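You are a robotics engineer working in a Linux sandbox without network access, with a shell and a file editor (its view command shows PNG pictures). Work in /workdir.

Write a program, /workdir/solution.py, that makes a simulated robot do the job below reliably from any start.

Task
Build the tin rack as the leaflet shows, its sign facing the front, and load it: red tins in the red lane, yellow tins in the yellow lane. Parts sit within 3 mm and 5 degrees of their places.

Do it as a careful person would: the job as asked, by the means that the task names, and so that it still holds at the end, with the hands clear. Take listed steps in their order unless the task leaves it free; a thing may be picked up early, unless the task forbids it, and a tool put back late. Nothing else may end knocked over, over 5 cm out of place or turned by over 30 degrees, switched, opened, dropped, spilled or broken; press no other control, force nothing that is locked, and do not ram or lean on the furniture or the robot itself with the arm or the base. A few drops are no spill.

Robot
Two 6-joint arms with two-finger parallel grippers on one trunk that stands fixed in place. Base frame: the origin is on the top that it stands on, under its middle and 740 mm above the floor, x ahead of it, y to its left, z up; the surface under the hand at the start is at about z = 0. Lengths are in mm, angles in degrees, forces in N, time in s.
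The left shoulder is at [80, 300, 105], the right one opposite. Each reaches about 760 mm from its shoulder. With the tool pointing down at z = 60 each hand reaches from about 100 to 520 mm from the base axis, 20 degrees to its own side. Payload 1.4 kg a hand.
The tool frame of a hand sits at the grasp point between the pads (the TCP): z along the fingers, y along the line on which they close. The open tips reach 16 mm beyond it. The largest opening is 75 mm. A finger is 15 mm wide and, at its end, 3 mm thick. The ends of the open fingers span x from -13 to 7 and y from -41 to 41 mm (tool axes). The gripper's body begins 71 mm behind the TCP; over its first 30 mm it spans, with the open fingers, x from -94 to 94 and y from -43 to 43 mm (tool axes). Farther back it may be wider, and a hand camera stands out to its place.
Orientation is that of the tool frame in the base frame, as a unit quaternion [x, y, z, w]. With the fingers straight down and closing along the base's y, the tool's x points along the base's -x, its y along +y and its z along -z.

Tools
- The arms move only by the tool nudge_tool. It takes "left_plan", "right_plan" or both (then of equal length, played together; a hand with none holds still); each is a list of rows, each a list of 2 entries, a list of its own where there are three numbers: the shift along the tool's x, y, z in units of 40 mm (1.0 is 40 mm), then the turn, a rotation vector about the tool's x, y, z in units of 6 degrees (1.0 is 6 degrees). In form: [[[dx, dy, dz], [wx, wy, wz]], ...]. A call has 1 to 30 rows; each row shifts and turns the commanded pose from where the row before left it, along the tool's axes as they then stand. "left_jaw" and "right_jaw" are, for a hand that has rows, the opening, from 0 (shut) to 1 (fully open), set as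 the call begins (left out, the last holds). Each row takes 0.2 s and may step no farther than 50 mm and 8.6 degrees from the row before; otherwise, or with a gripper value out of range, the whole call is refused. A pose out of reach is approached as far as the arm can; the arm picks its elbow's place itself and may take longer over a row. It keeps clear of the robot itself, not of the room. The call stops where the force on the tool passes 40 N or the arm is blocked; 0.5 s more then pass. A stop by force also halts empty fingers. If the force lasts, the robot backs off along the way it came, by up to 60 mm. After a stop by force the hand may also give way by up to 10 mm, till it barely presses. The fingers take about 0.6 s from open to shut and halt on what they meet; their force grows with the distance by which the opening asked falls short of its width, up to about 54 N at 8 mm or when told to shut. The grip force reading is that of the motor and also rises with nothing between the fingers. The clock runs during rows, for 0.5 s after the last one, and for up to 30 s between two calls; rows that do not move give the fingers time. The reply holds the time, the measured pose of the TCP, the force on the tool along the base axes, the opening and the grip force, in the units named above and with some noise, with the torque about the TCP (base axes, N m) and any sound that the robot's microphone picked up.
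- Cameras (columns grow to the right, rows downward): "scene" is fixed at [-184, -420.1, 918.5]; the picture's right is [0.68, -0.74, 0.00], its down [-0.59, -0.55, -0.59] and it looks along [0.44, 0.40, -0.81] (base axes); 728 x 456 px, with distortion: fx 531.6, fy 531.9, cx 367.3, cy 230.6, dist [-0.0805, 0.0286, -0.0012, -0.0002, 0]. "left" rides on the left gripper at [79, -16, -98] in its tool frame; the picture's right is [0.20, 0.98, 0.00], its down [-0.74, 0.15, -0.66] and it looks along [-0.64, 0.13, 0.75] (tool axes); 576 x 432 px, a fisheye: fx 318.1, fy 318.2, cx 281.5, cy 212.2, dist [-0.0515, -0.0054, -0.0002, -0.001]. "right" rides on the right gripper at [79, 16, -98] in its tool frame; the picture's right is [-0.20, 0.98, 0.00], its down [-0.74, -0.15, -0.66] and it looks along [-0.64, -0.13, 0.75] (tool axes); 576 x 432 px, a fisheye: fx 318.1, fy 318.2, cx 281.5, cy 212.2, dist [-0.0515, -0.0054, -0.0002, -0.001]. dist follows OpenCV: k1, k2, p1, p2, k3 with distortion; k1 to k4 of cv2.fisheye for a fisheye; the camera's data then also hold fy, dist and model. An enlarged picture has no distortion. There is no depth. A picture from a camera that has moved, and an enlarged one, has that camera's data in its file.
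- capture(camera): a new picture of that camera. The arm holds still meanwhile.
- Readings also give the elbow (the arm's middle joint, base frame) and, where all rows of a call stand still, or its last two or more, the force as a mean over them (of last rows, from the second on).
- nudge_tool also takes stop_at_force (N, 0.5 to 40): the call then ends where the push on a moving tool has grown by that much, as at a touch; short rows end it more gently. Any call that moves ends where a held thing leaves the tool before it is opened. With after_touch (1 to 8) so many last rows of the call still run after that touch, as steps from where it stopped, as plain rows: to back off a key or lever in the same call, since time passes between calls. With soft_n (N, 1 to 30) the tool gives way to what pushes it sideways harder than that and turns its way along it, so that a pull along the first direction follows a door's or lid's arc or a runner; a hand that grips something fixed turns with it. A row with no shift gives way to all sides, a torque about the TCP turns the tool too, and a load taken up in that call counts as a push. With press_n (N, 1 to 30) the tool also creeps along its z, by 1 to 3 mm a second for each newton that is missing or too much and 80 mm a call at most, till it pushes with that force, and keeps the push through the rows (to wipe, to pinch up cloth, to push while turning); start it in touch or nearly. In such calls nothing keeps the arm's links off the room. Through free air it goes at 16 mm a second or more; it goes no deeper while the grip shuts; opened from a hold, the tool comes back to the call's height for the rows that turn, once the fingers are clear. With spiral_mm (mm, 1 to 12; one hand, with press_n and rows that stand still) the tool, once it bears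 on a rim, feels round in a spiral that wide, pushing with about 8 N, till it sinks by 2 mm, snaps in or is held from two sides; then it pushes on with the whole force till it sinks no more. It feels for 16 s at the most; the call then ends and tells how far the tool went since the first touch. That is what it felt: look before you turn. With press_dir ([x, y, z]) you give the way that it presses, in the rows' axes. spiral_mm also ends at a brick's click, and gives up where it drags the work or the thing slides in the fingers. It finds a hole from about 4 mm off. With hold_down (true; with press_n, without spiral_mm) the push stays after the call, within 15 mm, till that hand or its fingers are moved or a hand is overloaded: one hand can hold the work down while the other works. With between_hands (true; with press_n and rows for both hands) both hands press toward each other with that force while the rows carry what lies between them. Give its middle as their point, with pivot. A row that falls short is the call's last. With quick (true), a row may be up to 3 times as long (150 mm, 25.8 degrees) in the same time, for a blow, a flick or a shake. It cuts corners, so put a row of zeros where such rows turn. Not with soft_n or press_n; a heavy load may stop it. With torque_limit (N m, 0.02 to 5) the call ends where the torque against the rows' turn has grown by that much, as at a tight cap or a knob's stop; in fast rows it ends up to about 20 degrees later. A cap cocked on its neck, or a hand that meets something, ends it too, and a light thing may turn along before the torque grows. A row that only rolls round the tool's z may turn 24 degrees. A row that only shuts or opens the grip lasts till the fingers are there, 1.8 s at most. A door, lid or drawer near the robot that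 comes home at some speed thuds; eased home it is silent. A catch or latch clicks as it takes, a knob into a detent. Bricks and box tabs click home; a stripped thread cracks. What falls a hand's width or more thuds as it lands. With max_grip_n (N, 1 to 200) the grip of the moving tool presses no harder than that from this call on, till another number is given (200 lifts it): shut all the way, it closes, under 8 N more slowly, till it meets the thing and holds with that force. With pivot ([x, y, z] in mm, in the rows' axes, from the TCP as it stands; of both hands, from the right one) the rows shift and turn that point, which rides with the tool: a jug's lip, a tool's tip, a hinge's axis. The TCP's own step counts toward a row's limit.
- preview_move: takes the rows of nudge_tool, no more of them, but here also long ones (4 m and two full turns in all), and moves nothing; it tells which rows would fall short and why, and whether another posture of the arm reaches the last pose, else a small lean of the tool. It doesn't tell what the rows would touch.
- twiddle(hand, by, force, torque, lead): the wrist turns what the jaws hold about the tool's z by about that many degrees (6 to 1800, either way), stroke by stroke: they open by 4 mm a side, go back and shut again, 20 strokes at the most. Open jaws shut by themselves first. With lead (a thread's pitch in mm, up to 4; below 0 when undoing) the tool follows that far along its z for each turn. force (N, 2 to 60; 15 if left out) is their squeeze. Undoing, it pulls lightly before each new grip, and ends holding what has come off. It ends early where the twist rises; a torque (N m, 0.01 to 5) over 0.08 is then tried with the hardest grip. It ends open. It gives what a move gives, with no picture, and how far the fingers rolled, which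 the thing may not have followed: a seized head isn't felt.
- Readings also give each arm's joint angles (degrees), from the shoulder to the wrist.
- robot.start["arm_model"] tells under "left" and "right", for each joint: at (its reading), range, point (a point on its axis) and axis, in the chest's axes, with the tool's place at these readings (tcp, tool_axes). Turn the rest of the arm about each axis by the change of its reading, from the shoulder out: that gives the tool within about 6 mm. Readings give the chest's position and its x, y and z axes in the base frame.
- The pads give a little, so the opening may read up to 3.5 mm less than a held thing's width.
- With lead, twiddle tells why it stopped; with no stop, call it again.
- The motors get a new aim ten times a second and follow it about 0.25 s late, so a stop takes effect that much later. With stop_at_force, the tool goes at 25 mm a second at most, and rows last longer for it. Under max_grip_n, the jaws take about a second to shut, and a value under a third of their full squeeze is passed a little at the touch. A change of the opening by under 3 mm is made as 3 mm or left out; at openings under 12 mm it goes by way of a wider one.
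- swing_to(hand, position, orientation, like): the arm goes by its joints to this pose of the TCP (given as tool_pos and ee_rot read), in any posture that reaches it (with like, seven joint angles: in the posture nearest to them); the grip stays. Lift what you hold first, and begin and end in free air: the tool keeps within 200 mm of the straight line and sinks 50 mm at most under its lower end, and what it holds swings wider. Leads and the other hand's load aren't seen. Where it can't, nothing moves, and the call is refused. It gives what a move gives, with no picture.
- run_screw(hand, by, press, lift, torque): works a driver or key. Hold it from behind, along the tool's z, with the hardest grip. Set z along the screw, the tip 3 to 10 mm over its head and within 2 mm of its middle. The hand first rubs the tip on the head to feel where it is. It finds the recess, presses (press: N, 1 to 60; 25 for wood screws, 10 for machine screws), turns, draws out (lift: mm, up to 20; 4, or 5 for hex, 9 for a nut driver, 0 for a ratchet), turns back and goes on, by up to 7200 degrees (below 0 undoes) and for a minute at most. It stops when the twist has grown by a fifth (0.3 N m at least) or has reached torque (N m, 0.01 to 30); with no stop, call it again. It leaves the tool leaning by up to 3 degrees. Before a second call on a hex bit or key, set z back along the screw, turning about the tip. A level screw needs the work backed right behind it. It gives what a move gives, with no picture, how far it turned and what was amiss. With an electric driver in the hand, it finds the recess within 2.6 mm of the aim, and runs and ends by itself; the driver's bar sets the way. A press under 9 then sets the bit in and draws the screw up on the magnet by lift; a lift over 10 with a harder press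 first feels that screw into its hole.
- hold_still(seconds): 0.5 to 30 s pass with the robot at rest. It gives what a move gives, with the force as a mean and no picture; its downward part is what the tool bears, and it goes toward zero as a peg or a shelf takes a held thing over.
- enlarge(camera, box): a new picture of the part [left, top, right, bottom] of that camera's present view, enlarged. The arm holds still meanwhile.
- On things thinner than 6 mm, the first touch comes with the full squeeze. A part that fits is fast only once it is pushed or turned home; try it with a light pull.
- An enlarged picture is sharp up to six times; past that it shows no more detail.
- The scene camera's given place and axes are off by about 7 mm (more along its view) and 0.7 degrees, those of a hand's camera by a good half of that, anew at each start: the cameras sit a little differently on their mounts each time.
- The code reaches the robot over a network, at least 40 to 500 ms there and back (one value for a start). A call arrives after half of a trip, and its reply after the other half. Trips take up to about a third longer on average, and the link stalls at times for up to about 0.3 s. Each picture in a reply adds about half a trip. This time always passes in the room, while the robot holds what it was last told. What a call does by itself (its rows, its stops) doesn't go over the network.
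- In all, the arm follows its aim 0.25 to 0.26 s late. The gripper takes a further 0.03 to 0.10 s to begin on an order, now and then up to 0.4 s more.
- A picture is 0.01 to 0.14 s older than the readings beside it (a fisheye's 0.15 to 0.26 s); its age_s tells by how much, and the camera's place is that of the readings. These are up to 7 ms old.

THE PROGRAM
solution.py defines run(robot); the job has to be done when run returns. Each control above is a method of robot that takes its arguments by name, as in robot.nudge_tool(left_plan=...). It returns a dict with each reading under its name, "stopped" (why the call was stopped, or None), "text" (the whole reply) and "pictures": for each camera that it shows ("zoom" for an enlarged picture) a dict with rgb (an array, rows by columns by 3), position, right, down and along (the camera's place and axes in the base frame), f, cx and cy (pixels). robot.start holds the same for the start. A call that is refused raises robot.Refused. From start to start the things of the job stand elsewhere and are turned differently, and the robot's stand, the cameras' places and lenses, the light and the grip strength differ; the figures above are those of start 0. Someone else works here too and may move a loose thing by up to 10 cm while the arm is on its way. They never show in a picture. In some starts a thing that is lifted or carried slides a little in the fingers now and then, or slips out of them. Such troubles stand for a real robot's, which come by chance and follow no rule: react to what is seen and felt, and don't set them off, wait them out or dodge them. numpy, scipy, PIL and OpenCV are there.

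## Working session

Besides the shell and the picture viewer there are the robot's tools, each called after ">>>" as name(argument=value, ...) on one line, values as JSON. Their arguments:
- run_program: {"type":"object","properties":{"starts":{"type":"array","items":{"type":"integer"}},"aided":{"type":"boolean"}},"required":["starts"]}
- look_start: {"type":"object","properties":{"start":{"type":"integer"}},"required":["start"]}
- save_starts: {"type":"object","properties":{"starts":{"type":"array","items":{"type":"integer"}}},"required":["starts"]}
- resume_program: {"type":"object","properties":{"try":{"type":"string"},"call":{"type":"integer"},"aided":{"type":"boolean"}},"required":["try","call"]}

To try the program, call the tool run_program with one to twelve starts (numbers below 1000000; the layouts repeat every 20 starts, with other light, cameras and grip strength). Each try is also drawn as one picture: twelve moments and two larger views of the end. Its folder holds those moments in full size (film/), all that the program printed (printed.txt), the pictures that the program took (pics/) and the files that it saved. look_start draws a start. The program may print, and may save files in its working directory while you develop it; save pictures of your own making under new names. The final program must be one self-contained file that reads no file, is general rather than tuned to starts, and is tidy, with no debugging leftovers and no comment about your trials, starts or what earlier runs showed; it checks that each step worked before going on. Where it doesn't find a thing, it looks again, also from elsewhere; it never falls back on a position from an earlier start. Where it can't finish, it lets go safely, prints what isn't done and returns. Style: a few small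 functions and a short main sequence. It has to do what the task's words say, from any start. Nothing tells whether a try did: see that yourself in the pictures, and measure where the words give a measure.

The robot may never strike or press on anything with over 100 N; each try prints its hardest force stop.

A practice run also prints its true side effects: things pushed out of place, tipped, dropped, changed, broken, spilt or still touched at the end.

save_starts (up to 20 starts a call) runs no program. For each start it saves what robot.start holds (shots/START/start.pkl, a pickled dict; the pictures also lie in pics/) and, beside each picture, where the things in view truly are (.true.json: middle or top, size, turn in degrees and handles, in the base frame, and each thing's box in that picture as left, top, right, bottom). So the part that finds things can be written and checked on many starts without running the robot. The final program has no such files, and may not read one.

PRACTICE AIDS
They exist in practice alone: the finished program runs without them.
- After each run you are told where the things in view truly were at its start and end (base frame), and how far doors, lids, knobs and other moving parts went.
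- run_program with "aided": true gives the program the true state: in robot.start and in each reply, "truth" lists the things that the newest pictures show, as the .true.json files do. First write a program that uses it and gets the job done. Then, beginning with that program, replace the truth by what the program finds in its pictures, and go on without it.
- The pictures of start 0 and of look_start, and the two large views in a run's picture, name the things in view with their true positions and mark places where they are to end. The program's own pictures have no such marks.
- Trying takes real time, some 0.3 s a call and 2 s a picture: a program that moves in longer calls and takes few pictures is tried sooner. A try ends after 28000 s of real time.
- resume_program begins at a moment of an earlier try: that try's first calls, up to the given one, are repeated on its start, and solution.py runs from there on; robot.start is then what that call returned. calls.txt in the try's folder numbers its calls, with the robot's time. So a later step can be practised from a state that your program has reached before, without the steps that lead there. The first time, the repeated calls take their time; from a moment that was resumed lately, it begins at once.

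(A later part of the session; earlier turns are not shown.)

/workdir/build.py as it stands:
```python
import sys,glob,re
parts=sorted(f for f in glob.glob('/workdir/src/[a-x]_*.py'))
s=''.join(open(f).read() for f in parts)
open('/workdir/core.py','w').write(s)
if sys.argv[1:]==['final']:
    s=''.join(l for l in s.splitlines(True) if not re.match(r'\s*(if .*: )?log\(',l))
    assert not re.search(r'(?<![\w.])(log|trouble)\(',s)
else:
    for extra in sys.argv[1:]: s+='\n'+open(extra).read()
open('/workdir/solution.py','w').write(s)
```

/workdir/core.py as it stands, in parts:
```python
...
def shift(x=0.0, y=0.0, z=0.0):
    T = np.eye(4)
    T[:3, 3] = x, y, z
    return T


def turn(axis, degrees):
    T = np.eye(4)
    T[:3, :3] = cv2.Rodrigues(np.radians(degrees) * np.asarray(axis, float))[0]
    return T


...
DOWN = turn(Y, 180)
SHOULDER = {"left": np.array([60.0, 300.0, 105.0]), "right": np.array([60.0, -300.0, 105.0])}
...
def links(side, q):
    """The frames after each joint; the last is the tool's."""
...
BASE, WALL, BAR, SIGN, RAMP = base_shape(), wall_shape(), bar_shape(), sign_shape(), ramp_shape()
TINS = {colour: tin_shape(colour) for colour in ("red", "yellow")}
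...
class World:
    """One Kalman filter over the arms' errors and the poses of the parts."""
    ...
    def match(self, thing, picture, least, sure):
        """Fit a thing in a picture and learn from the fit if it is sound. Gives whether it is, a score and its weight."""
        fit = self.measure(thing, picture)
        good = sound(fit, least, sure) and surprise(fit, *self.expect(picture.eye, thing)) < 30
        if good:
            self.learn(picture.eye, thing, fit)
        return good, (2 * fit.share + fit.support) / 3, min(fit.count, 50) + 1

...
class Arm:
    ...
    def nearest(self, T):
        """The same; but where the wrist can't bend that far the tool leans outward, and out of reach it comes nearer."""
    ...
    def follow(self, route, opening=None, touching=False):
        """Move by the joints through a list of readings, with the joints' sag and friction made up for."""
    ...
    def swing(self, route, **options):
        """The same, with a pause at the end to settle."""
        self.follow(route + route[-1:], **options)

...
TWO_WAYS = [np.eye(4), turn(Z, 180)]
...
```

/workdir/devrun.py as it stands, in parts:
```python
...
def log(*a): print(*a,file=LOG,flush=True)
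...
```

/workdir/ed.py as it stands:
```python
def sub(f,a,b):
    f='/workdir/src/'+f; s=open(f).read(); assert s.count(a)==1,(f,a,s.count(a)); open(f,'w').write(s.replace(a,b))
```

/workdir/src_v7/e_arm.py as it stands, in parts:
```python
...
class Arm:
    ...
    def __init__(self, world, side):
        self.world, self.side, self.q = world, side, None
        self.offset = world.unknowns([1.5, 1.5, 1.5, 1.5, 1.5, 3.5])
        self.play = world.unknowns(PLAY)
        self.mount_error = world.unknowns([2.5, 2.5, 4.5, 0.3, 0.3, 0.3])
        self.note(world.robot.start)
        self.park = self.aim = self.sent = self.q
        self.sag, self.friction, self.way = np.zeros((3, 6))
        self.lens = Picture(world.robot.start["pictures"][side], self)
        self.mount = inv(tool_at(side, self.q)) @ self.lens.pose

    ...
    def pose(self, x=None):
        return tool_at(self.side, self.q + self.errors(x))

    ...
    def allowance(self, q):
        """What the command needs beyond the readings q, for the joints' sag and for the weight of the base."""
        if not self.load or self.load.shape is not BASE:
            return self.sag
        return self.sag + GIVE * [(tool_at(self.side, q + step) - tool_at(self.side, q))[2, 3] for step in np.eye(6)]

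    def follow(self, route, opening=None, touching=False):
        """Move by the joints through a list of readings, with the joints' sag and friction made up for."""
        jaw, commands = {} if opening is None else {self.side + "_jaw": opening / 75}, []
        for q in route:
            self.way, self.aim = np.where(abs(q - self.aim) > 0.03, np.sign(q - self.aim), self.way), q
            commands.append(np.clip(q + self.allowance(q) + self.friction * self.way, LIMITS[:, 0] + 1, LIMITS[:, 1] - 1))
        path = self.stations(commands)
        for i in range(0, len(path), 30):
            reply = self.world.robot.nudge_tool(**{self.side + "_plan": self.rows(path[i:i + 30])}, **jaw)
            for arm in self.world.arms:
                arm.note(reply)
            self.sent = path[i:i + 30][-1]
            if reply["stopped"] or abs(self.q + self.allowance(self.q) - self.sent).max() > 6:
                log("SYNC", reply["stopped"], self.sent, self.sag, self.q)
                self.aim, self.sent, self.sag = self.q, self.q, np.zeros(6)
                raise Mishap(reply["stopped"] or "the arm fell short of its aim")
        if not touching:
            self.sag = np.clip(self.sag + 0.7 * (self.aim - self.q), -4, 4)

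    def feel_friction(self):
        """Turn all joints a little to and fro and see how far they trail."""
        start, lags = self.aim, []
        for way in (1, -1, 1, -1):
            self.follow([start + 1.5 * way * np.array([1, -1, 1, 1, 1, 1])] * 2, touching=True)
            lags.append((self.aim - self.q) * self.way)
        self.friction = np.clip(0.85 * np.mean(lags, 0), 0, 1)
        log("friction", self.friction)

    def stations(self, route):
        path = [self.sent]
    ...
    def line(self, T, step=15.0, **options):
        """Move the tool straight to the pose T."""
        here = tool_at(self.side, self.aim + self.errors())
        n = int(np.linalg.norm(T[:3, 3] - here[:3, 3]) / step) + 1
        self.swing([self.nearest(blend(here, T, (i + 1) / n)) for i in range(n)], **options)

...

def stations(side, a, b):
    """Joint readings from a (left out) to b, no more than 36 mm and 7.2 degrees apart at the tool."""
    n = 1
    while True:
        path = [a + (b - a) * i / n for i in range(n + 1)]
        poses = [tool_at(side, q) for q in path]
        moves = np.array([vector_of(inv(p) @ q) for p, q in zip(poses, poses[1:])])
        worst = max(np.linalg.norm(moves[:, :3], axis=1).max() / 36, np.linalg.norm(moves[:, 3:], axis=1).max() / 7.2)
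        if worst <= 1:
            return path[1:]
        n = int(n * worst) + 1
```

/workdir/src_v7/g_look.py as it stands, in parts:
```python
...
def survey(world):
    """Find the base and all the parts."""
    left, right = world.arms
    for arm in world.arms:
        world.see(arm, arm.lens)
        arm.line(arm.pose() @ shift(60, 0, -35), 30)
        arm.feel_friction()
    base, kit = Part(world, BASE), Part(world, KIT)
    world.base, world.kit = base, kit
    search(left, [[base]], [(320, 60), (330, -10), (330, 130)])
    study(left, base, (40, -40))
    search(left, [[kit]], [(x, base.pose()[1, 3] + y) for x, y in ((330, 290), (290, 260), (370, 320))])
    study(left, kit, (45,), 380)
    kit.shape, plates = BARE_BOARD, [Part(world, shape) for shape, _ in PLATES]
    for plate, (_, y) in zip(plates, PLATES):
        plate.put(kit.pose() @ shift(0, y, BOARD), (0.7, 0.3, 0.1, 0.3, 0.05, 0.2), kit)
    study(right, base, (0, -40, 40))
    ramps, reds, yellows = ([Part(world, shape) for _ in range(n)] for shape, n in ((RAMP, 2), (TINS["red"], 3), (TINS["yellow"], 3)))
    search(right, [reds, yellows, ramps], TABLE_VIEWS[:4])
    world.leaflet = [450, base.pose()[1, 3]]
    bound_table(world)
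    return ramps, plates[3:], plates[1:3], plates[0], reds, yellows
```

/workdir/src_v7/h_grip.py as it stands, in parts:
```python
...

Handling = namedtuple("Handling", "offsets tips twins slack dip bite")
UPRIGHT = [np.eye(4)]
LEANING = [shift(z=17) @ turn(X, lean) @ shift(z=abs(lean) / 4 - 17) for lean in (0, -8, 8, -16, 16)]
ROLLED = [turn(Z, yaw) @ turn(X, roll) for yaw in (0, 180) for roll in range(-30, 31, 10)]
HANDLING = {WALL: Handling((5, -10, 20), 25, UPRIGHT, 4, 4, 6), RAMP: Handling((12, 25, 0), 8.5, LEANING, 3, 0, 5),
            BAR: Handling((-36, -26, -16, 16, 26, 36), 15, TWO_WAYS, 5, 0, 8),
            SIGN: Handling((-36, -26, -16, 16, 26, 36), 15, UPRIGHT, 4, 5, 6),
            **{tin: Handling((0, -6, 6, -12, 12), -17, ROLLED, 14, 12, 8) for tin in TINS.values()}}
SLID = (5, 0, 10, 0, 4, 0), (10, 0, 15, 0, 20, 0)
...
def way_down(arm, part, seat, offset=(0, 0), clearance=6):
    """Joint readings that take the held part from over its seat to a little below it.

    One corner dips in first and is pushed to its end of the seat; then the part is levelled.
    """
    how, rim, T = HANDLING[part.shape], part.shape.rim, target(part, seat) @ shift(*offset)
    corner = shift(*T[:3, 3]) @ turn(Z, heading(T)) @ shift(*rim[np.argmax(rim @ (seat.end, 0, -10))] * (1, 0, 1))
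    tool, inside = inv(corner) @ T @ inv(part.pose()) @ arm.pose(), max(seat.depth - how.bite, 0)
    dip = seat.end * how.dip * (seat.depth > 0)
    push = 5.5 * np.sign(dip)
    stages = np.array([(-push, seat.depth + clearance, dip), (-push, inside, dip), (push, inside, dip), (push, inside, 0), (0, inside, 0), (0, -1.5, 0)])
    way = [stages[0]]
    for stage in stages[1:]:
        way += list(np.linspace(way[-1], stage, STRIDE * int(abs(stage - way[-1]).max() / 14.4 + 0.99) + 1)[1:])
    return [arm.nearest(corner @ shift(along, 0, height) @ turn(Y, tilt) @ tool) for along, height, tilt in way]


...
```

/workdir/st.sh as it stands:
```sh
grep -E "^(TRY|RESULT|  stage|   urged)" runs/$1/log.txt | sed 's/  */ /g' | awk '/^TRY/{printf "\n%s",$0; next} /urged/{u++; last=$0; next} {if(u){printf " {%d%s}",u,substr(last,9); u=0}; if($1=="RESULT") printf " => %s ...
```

```bash
cd /workdir && cat > exp_fric.py <<'E'
def run(robot):
    world=World(robot)
    for arm in world.arms:
        s=np.sign(SHOULDER[arm.side][1])
        for r,z in ((220,130),(300,130),(360,130),(420,130),(460,110),(490,90),(400,230)):
            arm.friction=np.zeros(6)
            q=arm.nearest(shift(*SHOULDER[arm.side][:2],0)@turn(Z,s*48)@shift(r,0,z+(40 if r<400 else 0))@DOWN)
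            arm.swing([q]); arm.swing([q])
            lags=[]
            for way in (1,-1,1,-1,1,-1):
                arm.follow([q+2.0*way*np.array([1,-1,1,1,1,1])]*3,touching=True)
                lags.append((arm.aim-arm.q)*arm.way)
            L=links(arm.side,q)
            reach=[round(np.linalg.norm((T[:3,3]-SHOULDER[arm.side])[:2])) for T in (L[2],L[3],L[4])]
            print(arm.side[0],r,reach,q[1:4].round(),np.mean(lags,0).round(2),'sag',arm.sag[1:4].round(1))
E
python3 build.py devrun.py exp_fric.py; grep -h "^friction" runs/041*/log.txt | paste - - | sed 's/  */ /g'
```

```text
friction [0.17 0.58 0.59 0.13 0.29 0.37]	friction [0.15 0.6 0.57 0.32 0.41 0.33]
friction [0.16 0.62 0.49 0.26 0.43 0.38]	friction [0.17 0.51 0.36 0.27 0.31 0.3 ]
friction [0.22 0.56 0.51 0.29 0.22 0.26]	friction [0.17 0.43 0.47 0.32 0.41 0.31]
friction [0.15 0.56 0.44 0.27 0.31 0.26]	friction [0.3 0.37 0.3 0.48 0.31 0.22]
friction [0.15 0.57 0.5 0.24 0.34 0.33]	friction [0.21 0.45 0.38 0.43 0.29 0.34]
friction [0.31 0.55 0.44 0.3 0.29 0.32]	friction [0.25 0.62 0.51 0.32 0.27 0.2 ]
friction [0.17 0.52 0.47 0.36 0.29 0.39]	friction [0.24 0.53 0.4 0.34 0.27 0.23]
friction [0.17 0.41 0.39 0.36 0.26 0.38]	friction [0.18 0.61 0.6 0.33 0.35 0.36]
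friction [0.22 0.47 0.5 0.28 0.26 0.34]	friction [0.19 0.45 0.4 0.38 0.37 0.41]
friction [0.21 0.3 0.21 0.43 0.36 0.19]	friction [0.33 0.68 0.69 0.4 0.31 0.27]
friction [0.24 0.57 0.48 0.4 0.34 0.24]	friction [0.12 0.3 0.38 0.38 0.41 0.45]
friction [0.22 0.52 0.42 0.19 0.29 0.24]	friction [0.21 0.56 0.6 0.2 0.24 0.34]
```

>>> run_program(starts=[74,90])

```text
start 74: the program ran to its end; ended at 164 s after 112 calls; force stops 0; side effects: none; picture: runs/044_start74/film.png
truly, at the start (base frame, mm): tin rack base middle [359.0, -20.0, 11.0], turned -87.0 degrees; lane wall middle [332.0, 381.0, 51.0], turned -97.0 degrees; lane wall middle [327.0, 335.0, 51.0], turned -97.0 degrees; lane wall middle [321.0, 289.0, 51.0], turned -97.0 degrees; cross bar middle [316.0, 244.0, 27.0], turned -7.0 degrees; cross bar middle [310.0, 198.0, 27.0], turned -7.0 degrees; lane ramp middle [605.0, -347.0, 16.0], turned 63.0 degrees; lane ramp middle [292.0, -474.0, 25.0], turned 84.0 degrees; tomato paste tin middle [230.0, -244.0, 36.0], turned -76.0 degrees; tomato paste tin middle [317.0, -233.0, 36.0], turned -76.0 degrees; tomato paste tin middle [404.0, -221.0, 36.0], turned -76.0 degrees; chilli paste tin middle [243.0, -344.0, 36.0], turned -76.0 degrees; chilli paste tin middle [330.0, -332.0, 36.0], turned -76.0 degrees; chilli paste tin middle [417.0, -320.0, 36.0], turned -76.0 degrees; rack sign middle [305.0, 152.0, 27.0], turned -7.0 degrees; plywood parts board middle [318.0, 266.0, 15.0], turned -97.0 degrees
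truly, at the end (base frame, mm): tin rack base middle [359.0, -20.0, 11.0], turned -87.0 degrees; lane wall middle [332.0, 381.0, 51.0], turned -97.0 degrees; lane wall middle [327.0, 335.0, 51.0], turned -97.0 degrees; lane wall middle [321.0, 289.0, 51.0], turned -97.0 degrees; cross bar middle [316.0, 244.0, 27.0], turned -7.0 degrees; cross bar middle [310.0, 198.0, 27.0], turned -7.0 degrees; lane ramp middle [605.0, -347.0, 16.0], turned 63.0 degrees; lane ramp middle [292.0, -474.0, 25.0], turned 84.0 degrees; tomato paste tin middle [230.0, -244.0, 36.0], turned -76.0 degrees; tomato paste tin middle [317.0, -233.0, 36.0], turned -76.0 degrees; tomato paste tin middle [404.0, -221.0, 36.0], turned -76.0 degrees; chilli paste tin middle [243.0, -344.0, 36.0], turned -76.0 degrees; chilli paste tin middle [330.0, -332.0, 36.0], turned -76.0 degrees; chilli paste tin middle [417.0, -320.0, 36.0], turned -76.0 degrees; rack sign middle [305.0, 152.0, 27.0], turned -7.0 degrees; teal t-shirt middle [351.0, 592.0, 35.0], its own corners (two of the hem, then the upper outer ends) [[410.0, 616.0, 5.0], [357.0, 570.0, 5.0], [237.0, 602.0, 5.0], [327.0, 628.0, 5.0]], the middle of its top edge [339.0, 620.0, 61.0], 18% lying open
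l 220 [12, 261, 262] [-2. 96. 85.] [0.26 0.44 0.44 0.53 0.33 0.34] sag [-0.6  0.3  0.4]
l 300 [85, 332, 336] [14. 78. 85.] [0.17 0.62 0.45 0.56 0.44 0.38] sag [ 0.5 -0.5  0.4]
l 360 [131, 374, 383] [25. 63. 85.] [0.19 0.6  0.32 1.03 0.39 0.31] sag [ 0.9 -1.3  0.8]
l 420 [187, 431, 439] [39. 50. 85.] [0.1  0.89 0.47 1.51 0.4  0.35] sag [ 0.6 -0.3  1.6]
l 460 [203, 449, 455] [44. 46. 85.] [0.1  1.   0.69 1.53 0.49 0.34] sag [ 1.3 -1.6  2.6]
l 490 [216, 463, 468] [48. 44. 84.] [0.43 0.75 0.62 1.53 0.85 0.39] sag [ 2.3 -0.9  3.5]
l 400 [78, 305, 326] [13. 65. 85.] [0.3  0.64 0.48 1.03 0.38 0.26] sag [-0.  -0.8  1.4]
r 220 [12, 261, 262] [-2. 96. 85.] [0.26 0.49 0.49 0.5  0.28 0.32] sag [-0.2 -0.1  0.5]
r 300 [85, 332, 336] [14. 78. 85.] [0.15 0.66 0.51 0.59 0.4  0.42] sag [ 0.7 -0.8  0.5]
r 360 [131, 374, 383] [25. 63. 85.] [0.2  0.78 0.57 0.5  0.32 0.37] sag [ 0.6 -0.5  0.2]
r 420 [187, 431, 439] [39. 50. 85.] [0.18 0.81 0.57 0.75 0.33 0.39] sag [ 1.5 -2.   1.2]
r 460 [203, 449, 455] [44. 46. 85.] [ 0.2   0.68 -0.04  0.61  0.31  0.37] sag [ 0.7 -0.2  0.3]
r 490 [216, 463, 468] [48. 44. 84.] [0.15 1.06 0.55 0.25 0.36 0.49] sag [ 0.6 -0.   0. ]
r 400 [78, 305, 326] [13. 65. 85.] [0.22 0.57 0.55 0.57 0.33 0.45] sag [-0.5  0.1  0.3]

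start 90: the program crashed; ended at 111 s after 80 calls; force stops 0; side effects: none; picture: runs/044_start90/film.png
truly, at the start (base frame, mm): tin rack base middle [323.0, 0.0, 11.0], turned -83.0 degrees; lane wall middle [342.0, 420.0, 51.0], turned -89.0 degrees; lane wall middle [343.0, 374.0, 51.0], turned -89.0 degrees; lane wall middle [344.0, 328.0, 51.0], turned -89.0 degrees; cross bar middle [344.0, 282.0, 27.0], turned 1.0 degrees; cross bar middle [345.0, 236.0, 27.0], turned 1.0 degrees; lane ramp middle [314.0, -375.0, 25.0], turned -95.0 degrees; lane ramp middle [346.0, -490.0, 22.0], turned 172.0 degrees; tomato paste tin middle [241.0, -187.0, 36.0], turned -100.0 degrees; tomato paste tin middle [329.0, -194.0, 36.0], turned -100.0 degrees; tomato paste tin middle [416.0, -201.0, 36.0], turned -100.0 degrees; chilli paste tin middle [233.0, -287.0, 36.0], turned -100.0 degrees; chilli paste tin middle [321.0, -294.0, 36.0], turned -100.0 degrees; chilli paste tin middle [408.0, -301.0, 36.0], turned -101.0 degrees; rack sign middle [346.0, 190.0, 27.0], turned 1.0 degrees; plywood parts board middle [344.0, 305.0, 15.0], turned -89.0 degrees
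truly, at the end (base frame, mm): tin rack base middle [323.0, 0.0, 11.0], turned -83.0 degrees; lane wall middle [342.0, 420.0, 51.0], turned -89.0 degrees; lane wall middle [343.0, 374.0, 51.0], turned -89.0 degrees; lane wall middle [344.0, 328.0, 51.0], turned -89.0 degrees; cross bar middle [344.0, 282.0, 27.0], turned 1.0 degrees; cross bar middle [345.0, 236.0, 27.0], turned 1.0 degrees; lane ramp middle [314.0, -375.0, 25.0], turned -95.0 degrees; lane ramp middle [346.0, -490.0, 22.0], turned 172.0 degrees; tomato paste tin middle [241.0, -187.0, 36.0], turned -100.0 degrees; tomato paste tin middle [329.0, -194.0, 36.0], turned -100.0 degrees; tomato paste tin middle [416.0, -201.0, 36.0], turned -100.0 degrees; chilli paste tin middle [233.0, -287.0, 36.0], turned -100.0 degrees; chilli paste tin middle [321.0, -294.0, 36.0], turned -100.0 degrees; chilli paste tin middle [408.0, -301.0, 36.0], turned -101.0 degrees; rack sign middle [346.0, 190.0, 27.0], turned 1.0 degrees; clothes basket middle [345.0, 592.0, 45.0], turned -90.0 degrees
l 220 [12, 261, 262] [-2. 96. 85.] [0.23 0.41 0.56 0.39 0.42 0.39] sag [-0.4  0.3  0.3]
l 300 [85, 332, 336] [14. 78. 85.] [0.25 0.66 0.68 0.39 0.43 0.4 ] sag [ 0.5 -0.7  0.2]
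l 360 [131, 374, 383] [25. 63. 85.] [0.26 0.74 0.34 0.83 0.36 0.37] sag [ 0.8 -1.2  0.6]
l 420 [187, 431, 439] [39. 50. 85.] [0.19 0.88 0.58 0.75 0.49 0.44] sag [0.2 0.4 0.1]
l 460 [203, 449, 455] [44. 46. 85.] [0.16 0.73 0.39 0.95 0.52 0.38] sag [ 0.8 -0.7  0.4]
l 490 [216, 463, 468] [48. 44. 84.] [0.22 0.81 0.5  0.66 0.5  0.33] sag [-0.8  1.5 -0.4]
l 400 [78, 305, 326] [13. 65. 85.] [0.3  0.64 0.6  0.51 0.32 0.29] sag [-0.1 -0.6  0.3]
r 220 [12, 261, 262] [-2. 96. 85.] [0.25 0.37 0.49 0.64 0.36 0.34] sag [-0.4  0.4  0.5]
r 300 [85, 332, 336] [14. 78. 85.] [0.16 0.6  0.6  0.77 0.44 0.37] sag [ 0.4 -0.6  0.5]
Traceback (most recent call last):
  File "solution.py", line 1797, in run
    arm.follow([q+2.0*way*np.array([1,-1,1,1,1,1])]*3,touching=True)
    ~~~~~~~~~~^^^^^^^^^^^^^^^^^^^^^^^^^^^^^^^^^^^^^^^^^^^^^^^^^^^^^^
  File "solution.py", line 729, in follow
    raise Mishap(reply["stopped"] or "the arm fell short of its aim")
<run_path>.Mishap: stopped in row 4 (right hand): the arm was blocked; the commanded pose is now the measured one
```

```bash
cd /workdir && tail -12 runs/044_start90/log.txt | cut -c1-220; ls runs/044_start90/film
```

```text
SYNC stopped in row 4 (right hand): the arm was blocked; the commanded pose is now the measured one [-49.58  27.12  59.53  81.31  -1.76  -2.05] [ 0.42  0.23 -1.35 -1.74  0.24 -0.05] [-47.73  26.55  62.24  84.51  -1.4   -
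00_0s.png
01_12s.png
02_24s.png
03_29s.png
04_40s.png
05_51s.png
06_61s.png
07_73s.png
08_85s.png
09_91s.png
10_101s.png
11_111s.png
```

View /workdir/runs/044_start90/film.png

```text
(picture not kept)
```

```bash
cd /workdir && grep -l "blocked" runs/*/log.txt; grep -h "blocked" runs/0[34]*/log.txt | cut -c1-250 | head; tail -3 runs/044_start90/calls.txt; cat runs/044_start90/log.txt | cut -c200-400; python3 - <<'E'
import glob,re
import numpy as np
for side in 'rl':
    P=[]
    for f in glob.glob('/workdir/runs/0(39|41)*/log.txt'.replace('0(39|41)','039'))+glob.glob('/workdir/runs/041*/log.txt'):
        for l in open(f):
            m=re.match(r'#\d+ \d+s %s .*? p \[(.*?)\]'%side,l)
            if m: P.append([float(x) for x in m.group(1).split()]+[int(f.split('start')[1][:2])])
    P=np.array(P); k=np.argsort(-abs(P[:,1]))[:12]; print(side,len(P)); print(P[k].round())
E
```

```text
runs/044_start90/log.txt
SYNC stopped in row 4 (right hand): the arm was blocked; the commanded pose is now the measured one [-49.58  27.12  59.53  81.31  -1.76  -2.05] [ 0.42  0.23 -1.35 -1.74  0.24 -0.05] [-47.73  26.55  62.24  84.51  -1.4   -1.72]
78 108.0 s nudge_tool
79 109.4 s nudge_tool
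80 110.9 s nudge_tool
2.24  84.51  -1.4   -1.72]
r 5094
[[ 343. -514.   92.   90.]
 [ 340. -513.   92.   70.]
 [ 343. -507.   54.   70.]
 [ 346. -506.   77.   90.]
 [ 340. -505.   52.   90.]
 [ 344. -504.   31.   70.]
 [ 343. -504.   30.   90.]
 [ 345. -504.   31.   70.]
 [ 344. -504.   30.   90.]
 [ 343. -503.   75.   70.]
 [ 242. -502.   27.   73.]
 [ 242. -502.   27.   73.]]
l 4571
[[338. 534.  79.  61.]
 [336. 534.  52.  61.]
 [336. 533.  52.  61.]
 [336. 532.  67.  61.]
 [337. 532. 117.  61.]
 [335. 532.  95.  61.]
 [281. 530.  73.  72.]
 [314. 529.  74.  76.]
 [281. 529.  54.  72.]
 [281. 529. 102.  72.]
 [311. 529. 113.  76.]
 [280. 529.  54.  72.]]
```

```bash
cd /workdir && grep -h "^friction" runs/03[6-9]*/log.txt runs/041*/log.txt | tr -d '[]' | awk '{for(i=2;i<=7;i++){s[i]+=$i; q[i]+=$i*$i}; n++} END{for(i=2;i<=7;i++) printf "%.2f±%.2f ", s[i]/n, sqrt(q[i]/n-(s[i]/n)^2); print n}' && python3 - <<'E'
from ed import sub
sub('e_arm.py','''        self.sag, self.friction, self.way = np.zeros((3, 6))
''','''        self.sag, self.way = np.zeros((2, 6))
''')
sub('e_arm.py','''self.allowance(q) + self.friction * self.way,''','''self.allowance(q) + friction_at(q) * self.way,''')
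sub('e_arm.py','''    def feel_friction(self):
        """Turn all joints a little to and fro and see how far they trail."""
        start, lags = self.aim, []
        for way in (1, -1, 1, -1):
            self.follow([start + 1.5 * way * np.array([1, -1, 1, 1, 1, 1])] * 2, touching=True)
            lags.append((self.aim - self.q) * self.way)
        self.friction = np.clip(0.85 * np.mean(lags, 0), 0, 1)
        log("friction", self.friction)

''','')
sub('e_arm.py','''def stations(side, a, b):''','''def friction_at(q):
    """How many degrees the joints trail their command. For the shoulder that grows with the arm's reach."""
    reach = np.linalg.norm((links("left", q)[4][:3, 3] - SHOULDER["left"])[:2])
    return np.array([0.19, reach / 600, 0.46, 0.32, 0.32, 0.31])


def stations(side, a, b):''')
sub('g_look.py','''        arm.line(arm.pose() @ shift(60, 0, -35), 30)
        arm.feel_friction()
''','''        arm.line(arm.pose() @ shift(60, 0, -35), 30)
''')
E
python3 build.py devrun.py exp_wall.py && echo "{'resume':('041_start74',4),'until':5,'reps':6,'variants':['A','B','Bi','E','Fi']}" > cfg.txt
```

```text
0.21±0.05 0.51±0.08 0.46±0.09 0.31±0.08 0.31±0.07 0.32±0.07 68
```

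>>> resume_program(try="041_start74", call=274)

```text
start 74: the program ran to its end; ended at 1141 s after 484 calls; force stops 0; side effects: rack wall0 is still touched; picture: runs/045_start74/film.png
truly, at the start (base frame, mm): tin rack base middle [359.0, -20.0, 11.0], turned -87.0 degrees; lane wall middle [332.0, 381.0, 51.0], turned -97.0 degrees; lane wall middle [327.0, 335.0, 51.0], turned -97.0 degrees; lane wall middle [321.0, 289.0, 51.0], turned -97.0 degrees; cross bar middle [316.0, 244.0, 27.0], turned -7.0 degrees; cross bar middle [310.0, 198.0, 27.0], turned -7.0 degrees; lane ramp middle [605.0, -347.0, 16.0], turned 63.0 degrees; lane ramp middle [292.0, -474.0, 25.0], turned 84.0 degrees; tomato paste tin middle [230.0, -244.0, 36.0], turned -76.0 degrees; tomato paste tin middle [317.0, -233.0, 36.0], turned -76.0 degrees; tomato paste tin middle [404.0, -221.0, 36.0], turned -76.0 degrees; chilli paste tin middle [243.0, -344.0, 36.0], turned -76.0 degrees; chilli paste tin middle [330.0, -332.0, 36.0], turned -76.0 degrees; chilli paste tin middle [417.0, -320.0, 36.0], turned -76.0 degrees; rack sign middle [305.0, 152.0, 27.0], turned -7.0 degrees; plywood parts board middle [318.0, 266.0, 15.0], turned -97.0 degrees
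truly, at the end (base frame, mm): tin rack base middle [359.0, -20.0, 11.0], turned -87.0 degrees; lane wall middle [372.0, -95.0, 103.0], turned -87.0 degrees; lane wall middle [368.0, -19.0, 54.0], turned -87.0 degrees; lane wall middle [364.0, 61.0, 54.0], turned -87.0 degrees; cross bar middle [316.0, 243.0, 27.0], turned -7.0 degrees; cross bar middle [310.0, 198.0, 27.0], turned -7.0 degrees; lane ramp middle [367.0, -60.0, 31.0], turned -87.0 degrees; lane ramp middle [363.0, 20.0, 31.0], turned -87.0 degrees; tomato paste tin middle [230.0, -244.0, 36.0], turned -82.0 degrees; tomato paste tin middle [317.0, -233.0, 36.0], turned -84.0 degrees; tomato paste tin middle [404.0, -221.0, 36.0], turned -83.0 degrees; chilli paste tin middle [243.0, -344.0, 36.0], turned -83.0 degrees; chilli paste tin middle [330.0, -332.0, 36.0], turned -86.0 degrees; chilli paste tin middle [417.0, -320.0, 36.0], turned -87.0 degrees; rack sign middle [305.0, 152.0, 27.0], turned -7.0 degrees; tin rack leaflet middle [605.0, -30.0, 133.0], turned -90.0 degrees
A 6.9; B 2.8; Bi 2.4; E 16.6; Fi 1.3; 
A 10.2; B 0.2; Bi 3.2; E 1.9; Fi 1.7; 
A 21.3; B 3.3; Bi 1.1; E 1.6; Fi 0.0; 
A 1.4; B 1.7; Bi 0.8; E 2.2; Fi 0.7; 
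A 8.9; B 2.7; Bi 1.9; E 17.3; Fi 4.9; 
A 1.8; B 1.2; Bi 1.6; E 17.1; Fi -1.1; 
STOPPED at step 4
```

```bash
cd /workdir; bash st.sh 045_start74 | grep -E "^(B|Bi|Fi|E) " | cut -c1-250
```

```text
B -1 [7.7 -0. 15.9 -0.1 25.1] | [4.8 -0.9 2.2 -1.7 11.5] | [-0.8 -1.6 1.8 -0.9 12.7] | [-0. -0.8 1.6 -0.5 5.4] {1 [0.3 -0.5 0.1 -0.7 3.6]} | [1.4 -0.4 0.8 0. 2.6] => 2.8
Bi -1 [5.3 0.3 14.1 0.4 23.2] | [5.7 -0.9 5.8 -1.6 15.5] {1 [5.3 0.1 1. -0.7 10.5]} | [-1.4 -1.5 4.2 -1.2 14.6] {1 [-1.5 -1.6 0.4 -1.7 11.5]} | [-0.2 0.3 2.9 -0. 7. ] {1 [-0.5 0.1 0.7 -0. 3.8]} | [1. 0.3 2.1 0.4 4.5] {1 [1.2 0.7 0.6 0.7 2.2]} => 2.4
E -1 [3.4 -0.4 14.2 -0.2 23.1] | [4.3 -2.5 7.8 -2.2 17.5] {3 [3.8 -2.8 5.8 -3.2 15.5]} => 16.6
Fi -1 [2.4 1. 15.1 1.3 23. ] | [1.4 -0.5 1.4 -0.8 9.8] | [0.5 0.4 0.9 0.6 3.5] {1 [0. 0.8 -0.6 0.7 1.1]} => 1.3
B -1 [4.3 0.8 12.4 0.8 21.3] | [5.6 -0.6 4.6 -1.2 14.3] {1 [5. -0.6 2.4 -1.4 11.7]} | [-1.4 -1.3 2.4 -1.2 13.3] {1 [-1.8 -1.4 0.1 -1.3 10.7]} | [-0.6 -0.1 1.8 0.1 5.3] {1 [-0.6 0.1 -0. -0.2 2.1]} | [1.1 0.8 2.3 0.5 3. ] {2 [1. 0.4 0.1 0.2 -0.2]} => 0
Bi -1 [5.4 0.4 15.2 0.4 24. ] | [5.8 -0.2 2.7 -0.6 11.5] | [-2.1 -1.3 2.6 -0.4 12.3] | [-0.7 0.4 0.4 0.6 3.4] | [0.6 0.2 1.3 0.8 3. ] => 3.2
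E -1 [4.2 -0.1 15. -0.7 23.7] | [3.1 -0.1 2.1 -1.1 11.9] | [-1.1 -0.5 0.5 -0.7 10. ] | [-0.2 0.8 -0.2 0.8 3. ] {1 [-0.1 1.2 -0.9 0.7 0.5]} | [0.3 1. 0.8 0.7 1.8] => 1.9
Fi -1 [1.4 0.7 15.1 0.4 23.2] | [1.7 0.2 1.1 -0.6 10. ] | [1.3 1. -0.8 1. 1.5] => 1.7
B -1 [6.6 -0.3 16.3 -0.2 25.3] | [4.9 -0.8 2.1 -0.9 10.5] | [-1. -1.6 2.3 -1.2 13. ] {1 [-1.3 -1.3 1.2 -1.3 11.9]} | [-2.2 0.4 0.8 0.1 3.8] {1 [-2.4 0.4 0.8 0.5 3. ]} | [-1.1 0.7 1.8 0.5 3.4] {2 [-1.3 0.8 1.9 0.4 3.2]} => 3.3
Bi -1 [5.8 0.9 13.8 1. 23.1] | [5.2 0.4 0.6 -0.6 10.3] | [-1.5 -0.4 0.4 -1.3 10.8] | [-0.7 0.4 -0.1 0.1 3.2] {1 [-0.7 0.4 -0.7 0.3 1.9]} | [0. 1.3 0.5 0.6 1. ] => 1.1
E -1 [5.2 -0.3 14.6 -0.4 24.2] | [3.3 -0.8 4. -1.3 14. ] {1 [2.8 -0.1 0.7 -0.7 9.6]} | [0.2 -0.8 2.9 -1.5 12.6] {1 [-0.8 -0.8 0.1 -1.1 9.4]} | [0.2 0.3 2.1 0.4 4.4] {2 [-0.4 0.8 -0.9 0.5 0.6]} | [-0. 0.6 0.2 0.5 1.4] => 1.6
Fi -1 [1.3 0.9 14. 0.5 22.2] | [1.3 0.3 1.9 0.2 10.5] {1 [0.8 0.4 -0.4 -0.3 7.5]} | [1.2 1.2 1.7 1. 4.7] {1 [0.9 1. -0.9 1.2 -0.1]} => 0.0
B -1 [7.1 -0.7 17. -1.1 26.7] | [4.6 0.3 3.1 -0.5 12.8] | [-1.3 -0.9 1.3 0.2 12.2] | [-0.6 -0.1 0. 0.2 3.7] {1 [-0.9 -0.3 -0.9 -0.2 2.1]} | [0.4 1.1 -0.9 0.9 1.5] => 1.7
Bi -1 [5.3 1. 14.5 0.8 23.6] | [4.9 0.2 1.3 0.1 10.7] | [-1.2 -0.5 0.6 0.6 11. ] | [-0.4 0.2 -0.7 0.4 2.1] | [0.9 0.8 -0.9 1.2 0.6] => 0.8
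E -1 [3.9 0. 10.5 0. 19.7] | [4.3 -0.3 2.5 -0.8 12. ] | [-0.6 -1. 0.2 -0.6 9.4] | [0.8 0.7 0. 1.2 2.2] | [1.3 0.5 -0.2 1.1 2. ] => 2.2
Fi -1 [2.4 1.1 13.9 0.9 21.7] | [1.2 -0.3 2.3 -1.1 10.4] | [1.1 1.1 2.5 1. 4.1] {1 [0.9 1.1 -0.8 0.8 0.5]} => 0.7
B -1 [6.5 0.1 12.4 0.1 21.6] | [6. -0.1 3.2 -0.4 13.1] {1 [4.8 -0.4 0. -0.9 9.5]} | [-1.8 -0.9 1.7 -0.5 12.4] | [-0.7 0. 2.2 0.1 5.1] {2 [-1.2 0.1 -0.9 0.1 1. ]} | [0.2 0.8 0.6 0.5 2.4] => 2.7
Bi -1 [6.2 0.8 15.8 1.1 24.8] | [4.8 -0.5 2.6 -1.1 12.3] | [-1.3 -0.6 2.5 0.6 13.5] {1 [-1.5 -1.1 -0.7 0.1 10. ]} | [-0.2 0.2 0.2 0.4 4. ] {1 [-0.2 0.1 -0.5 0.4 2.7]} | [0.1 0.8 -0.1 0.7 1.7] => 1.9
E -1 [3.7 1.2 12.3 1.1 20.8] | [3.9 -2. 7.7 -2.4 18. ] {2 [3.8 -2.3 6.6 -2.7 16.2]} => 17.3
Fi -1 [1. 0.3 14.7 1. 21.3] | [2.3 -0.5 1.9 -0.8 10.2] | [1.9 1.5 1.8 0.8 5.6] {3 [1.4 1.2 1.9 0.6 4.5]} => 4.9
B -1 [5.5 -0.4 12.7 0.4 21.4] | [5. 0.4 1.9 0.1 11. ] | [-1. -0.2 1. -0.4 11.2] | [-0.5 0.4 0.8 0.1 3.8] {1 [-0.4 0.6 -0.9 0.5 1.5]} | [0.4 1.4 0.5 1. 1.1] => 1.2
Bi -1 [5.7 1. 13. 0.6 22.3] | [5.4 0.2 2.5 -0.3 11.9] | [-1.3 -1.1 0.9 0.5 12.5] | [-0.4 -0.1 0.8 0.2 4.3] {2 [-0.5 -0.1 -0.9 0.4 1.5]} | [0.5 0.1 1.5 0.9 3.6] {1 [0.1 0.9 0.2 1.1 1.5]} => 1.6
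E -1 [4.3 -0.1 12.5 0.1 21.4] | [2.9 -2.4 7.9 -2.7 17.6] {2 [3.3 -2.3 5.8 -2.8 15.9]} => 17.1
Fi -1 [2.6 -0.8 17. -0.5 24.6] | [1.3 -0.1 0.6 -0.5 9. ] | [1.3 1.2 1.9 0.9 4.6] {3 [1. 1. -2.2 1. -1.2]} => -1.1
```

```bash
cd /workdir && python3 - <<'E'
from ed import sub
sub('h_grip.py','''Handling = namedtuple("Handling", "offsets tips twins slack dip bite")''','''Handling = namedtuple("Handling", "offsets tips twins slack dip bite push")''')
sub('h_grip.py','''HANDLING = {WALL: Handling((5, -10, 20), 25, UPRIGHT, 4, 4, 6), RAMP: Handling((12, 25, 0), 8.5, LEANING, 3, 0, 5),
            BAR: Handling((-36, -26, -16, 16, 26, 36), 15, TWO_WAYS, 5, 0, 8),
            SIGN: Handling((-36, -26, -16, 16, 26, 36), 15, UPRIGHT, 4, 5, 6),
            **{tin: Handling((0, -6, 6, -12, 12), -17, ROLLED, 14, 12, 8) for tin in TINS.values()}}''','''HANDLING = {WALL: Handling((5, -10, 20), 25, UPRIGHT, 4, 3, 7.5, 4),
            RAMP: Handling((12, 25, 0), 8.5, LEANING, 3, 0, 5, 0),
            BAR: Handling((-36, -26, -16, 16, 26, 36), 15, TWO_WAYS, 5, 0, 8, 0),
            SIGN: Handling((-36, -26, -16, 16, 26, 36), 15, UPRIGHT, 4, 5, 7.5, 4.5),
            **{tin: Handling((0, -6, 6, -12, 12), -17, ROLLED, 14, 12, 8, 5.5) for tin in TINS.values()}}''')
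sub('h_grip.py','''    dip = seat.end * how.dip * (seat.depth > 0)
    push = 5.5 * np.sign(dip)
    stages = np.array([(-push, seat.depth + clearance, dip), (-push, inside, dip), (push, inside, dip), (push, inside, 0), (0, inside, 0), (0, -1.5, 0)])
''','''    dip, push, level = seat.end * how.dip, seat.end * how.push, inside if inside > 1 or not seat.depth else -1.5
    short = -5.5 * np.sign(push)
    stages = np.array([(short, seat.depth + clearance, dip), (short, inside, dip), (push, inside, dip),
                       (push, level, 0), (0, level, 0), (0, -1.5, 0)])
''')
E
grep -A0 "^home? True" runs/041_start7[3-6]/log.txt | awk '{print}' | sed 's/  */ /g' | awk '$(NF-1)<20' | sed -n '8p;22p;36p;50p'; echo "{}" > cfg.txt; python3 build.py devrun.py; cat dryall.sh; grep -n "friction" *.py src/* | grep -v "^exp\|^solution\|^core\|^final" | head
```

```text
--
runs/041_start73/log.txt:home? True [ 0.78 0.63 -0.43 0.41 -0.16 -0.51] 1.7 -0.1
--
--
export OMP_NUM_THREADS=1 OPENBLAS_NUM_THREADS=1
timeout 560 python3 dry.py 15,0,1,2,3,4,5,6,7,8 > /tmp/d1.txt 2>&1 &
timeout 560 python3 dry.py 9,10,11,12,13,14,16,17,18,19 > /tmp/d2.txt 2>&1; wait; cat /tmp/d1.txt /tmp/d2.txt | uniq
src/e_arm.py:95:        """Move by the joints through a list of readings, with the joints' sag and friction made up for."""
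src/e_arm.py:99:            commands.append(np.clip(q + self.allowance(q) + friction_at(q) * self.way, LIMITS[:, 0] + 1, LIMITS[:, 1] - 1))
src/e_arm.py:173:def friction_at(q):
```

```bash
cd /workdir && head -30 dry.py
```

```text
# kinematic dry run of the whole flow on true layouts (no pictures): finds planning failures
from devlib import *
import json,traceback
VERB=os.environ.get('V')
core.log=lambda *a: print('     ',*a) if VERB and a[0] not in('hover','change','entry','felt','seen','home?','lag') else None
core.trouble=lambda step,m: (print('    MISHAP',step.part.shape.name,m), (_ for _ in ()).throw(KeyboardInterrupt()) if R.bump() else None)
class Robot:
    Refused=ZeroDivisionError
    def __init__(s,start):
        s.start=start; s.t=0; s.calls=0; s.pics=0; s.T={}; s.gap={'left':75,'right':75}; s.n=0; s.thick=0; s.mingap=99
        for side in s.gap:
            T=shift(*start[side+'_tool_pos']); T[:3,:3]=Rot.from_quat(start[side+'_ee_rot']).as_matrix(); s.T[side]=T
    def bump(s): s.n+=1; return s.n>4
    def nudge_tool(s,**k):
        for side in s.gap:
            for r in k.get(side+'_plan',[]):
                v=np.r_[np.array(r[0])*40,np.array(r[1])*6]; assert np.linalg.norm(v[:3])<50 and np.linalg.norm(v[3:])<8.6,v
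                s.T[side]=s.T[side]@pose_of(v); s.t+=0.2
            if side+'_jaw' in k: s.gap[side]=k[side+'_jaw']*75 or s.thick-1
        s.t+=0.8; s.calls+=1; r={'stopped':None,'text':''}
        for side in s.gap: r.update({side+'_tool_pos':s.T[side][:3,3],side+'_ee_rot':Rot.from_matrix(s.T[side][:3,:3]).as_quat(),side+'_finger_gap':s.gap[side],side+'_wrist_force':[0,0,0]})
        return r
    def preview_move(s,**k): s.t+=0.3; return {'text':''}
def snap(self,points=None): R.pics+=1; R.t+=0.4; return self.lens
Arm.snap=snap; World.see=lambda *a,**k: True
_pick=core.pick
def pick(part,*a): R.thick=part.shape.thickness; return _pick(part,*a)
core.pick=pick
def spot(parts,picture):
    arm=picture.eye
```

```bash
cd /workdir && sed -i 's/^Arm.snap=snap;/core.friction_at=lambda q: 0*q\nArm.snap=snap;/' dry.py && bash dryall.sh | cut -c1-150
```

```text
    MISHAP ramp the base can't be found
The rack is built and loaded.
15 ok sim 583 calls 247 pics 135 cpu 59
The rack is built and loaded.
0 ok sim 580 calls 240 pics 137 cpu 26
The rack is built and loaded.
1 ok sim 554 calls 235 pics 137 cpu 25
The rack is built and loaded.
2 ok sim 534 calls 225 pics 132 cpu 24
The rack is built and loaded.
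3 ok sim 561 calls 236 pics 135 cpu 25
The rack is built and loaded.
4 ok sim 573 calls 237 pics 140 cpu 26
The rack is built and loaded.
5 ok sim 611 calls 251 pics 141 cpu 26
The rack is built and loaded.
6 ok sim 542 calls 228 pics 133 cpu 22
    MISHAP ramp the base can't be found
The rack is built and loaded.
7 ok sim 689 calls 286 pics 149 cpu 53
The rack is built and loaded.
8 ok sim 561 calls 236 pics 137 cpu 24
The rack is built and loaded.
9 ok sim 603 calls 249 pics 142 cpu 25
The rack is built and loaded.
10 ok sim 568 calls 237 pics 140 cpu 28
    MISHAP ramp the base can't be found
The rack is built and loaded.
11 ok sim 620 calls 263 pics 138 cpu 90
The rack is built and loaded.
12 ok sim 562 calls 239 pics 137 cpu 26
The rack is built and loaded.
13 ok sim 575 calls 239 pics 143 cpu 27
The rack is built and loaded.
14 ok sim 663 calls 272 pics 153 cpu 31
The rack is built and loaded.
16 ok sim 532 calls 225 pics 132 cpu 21
The rack is built and loaded.
17 ok sim 538 calls 226 pics 133 cpu 22
The rack is built and loaded.
18 ok sim 556 calls 237 pics 136 cpu 24
The rack is built and loaded.
19 ok sim 554 calls 235 pics 136 cpu 21
```

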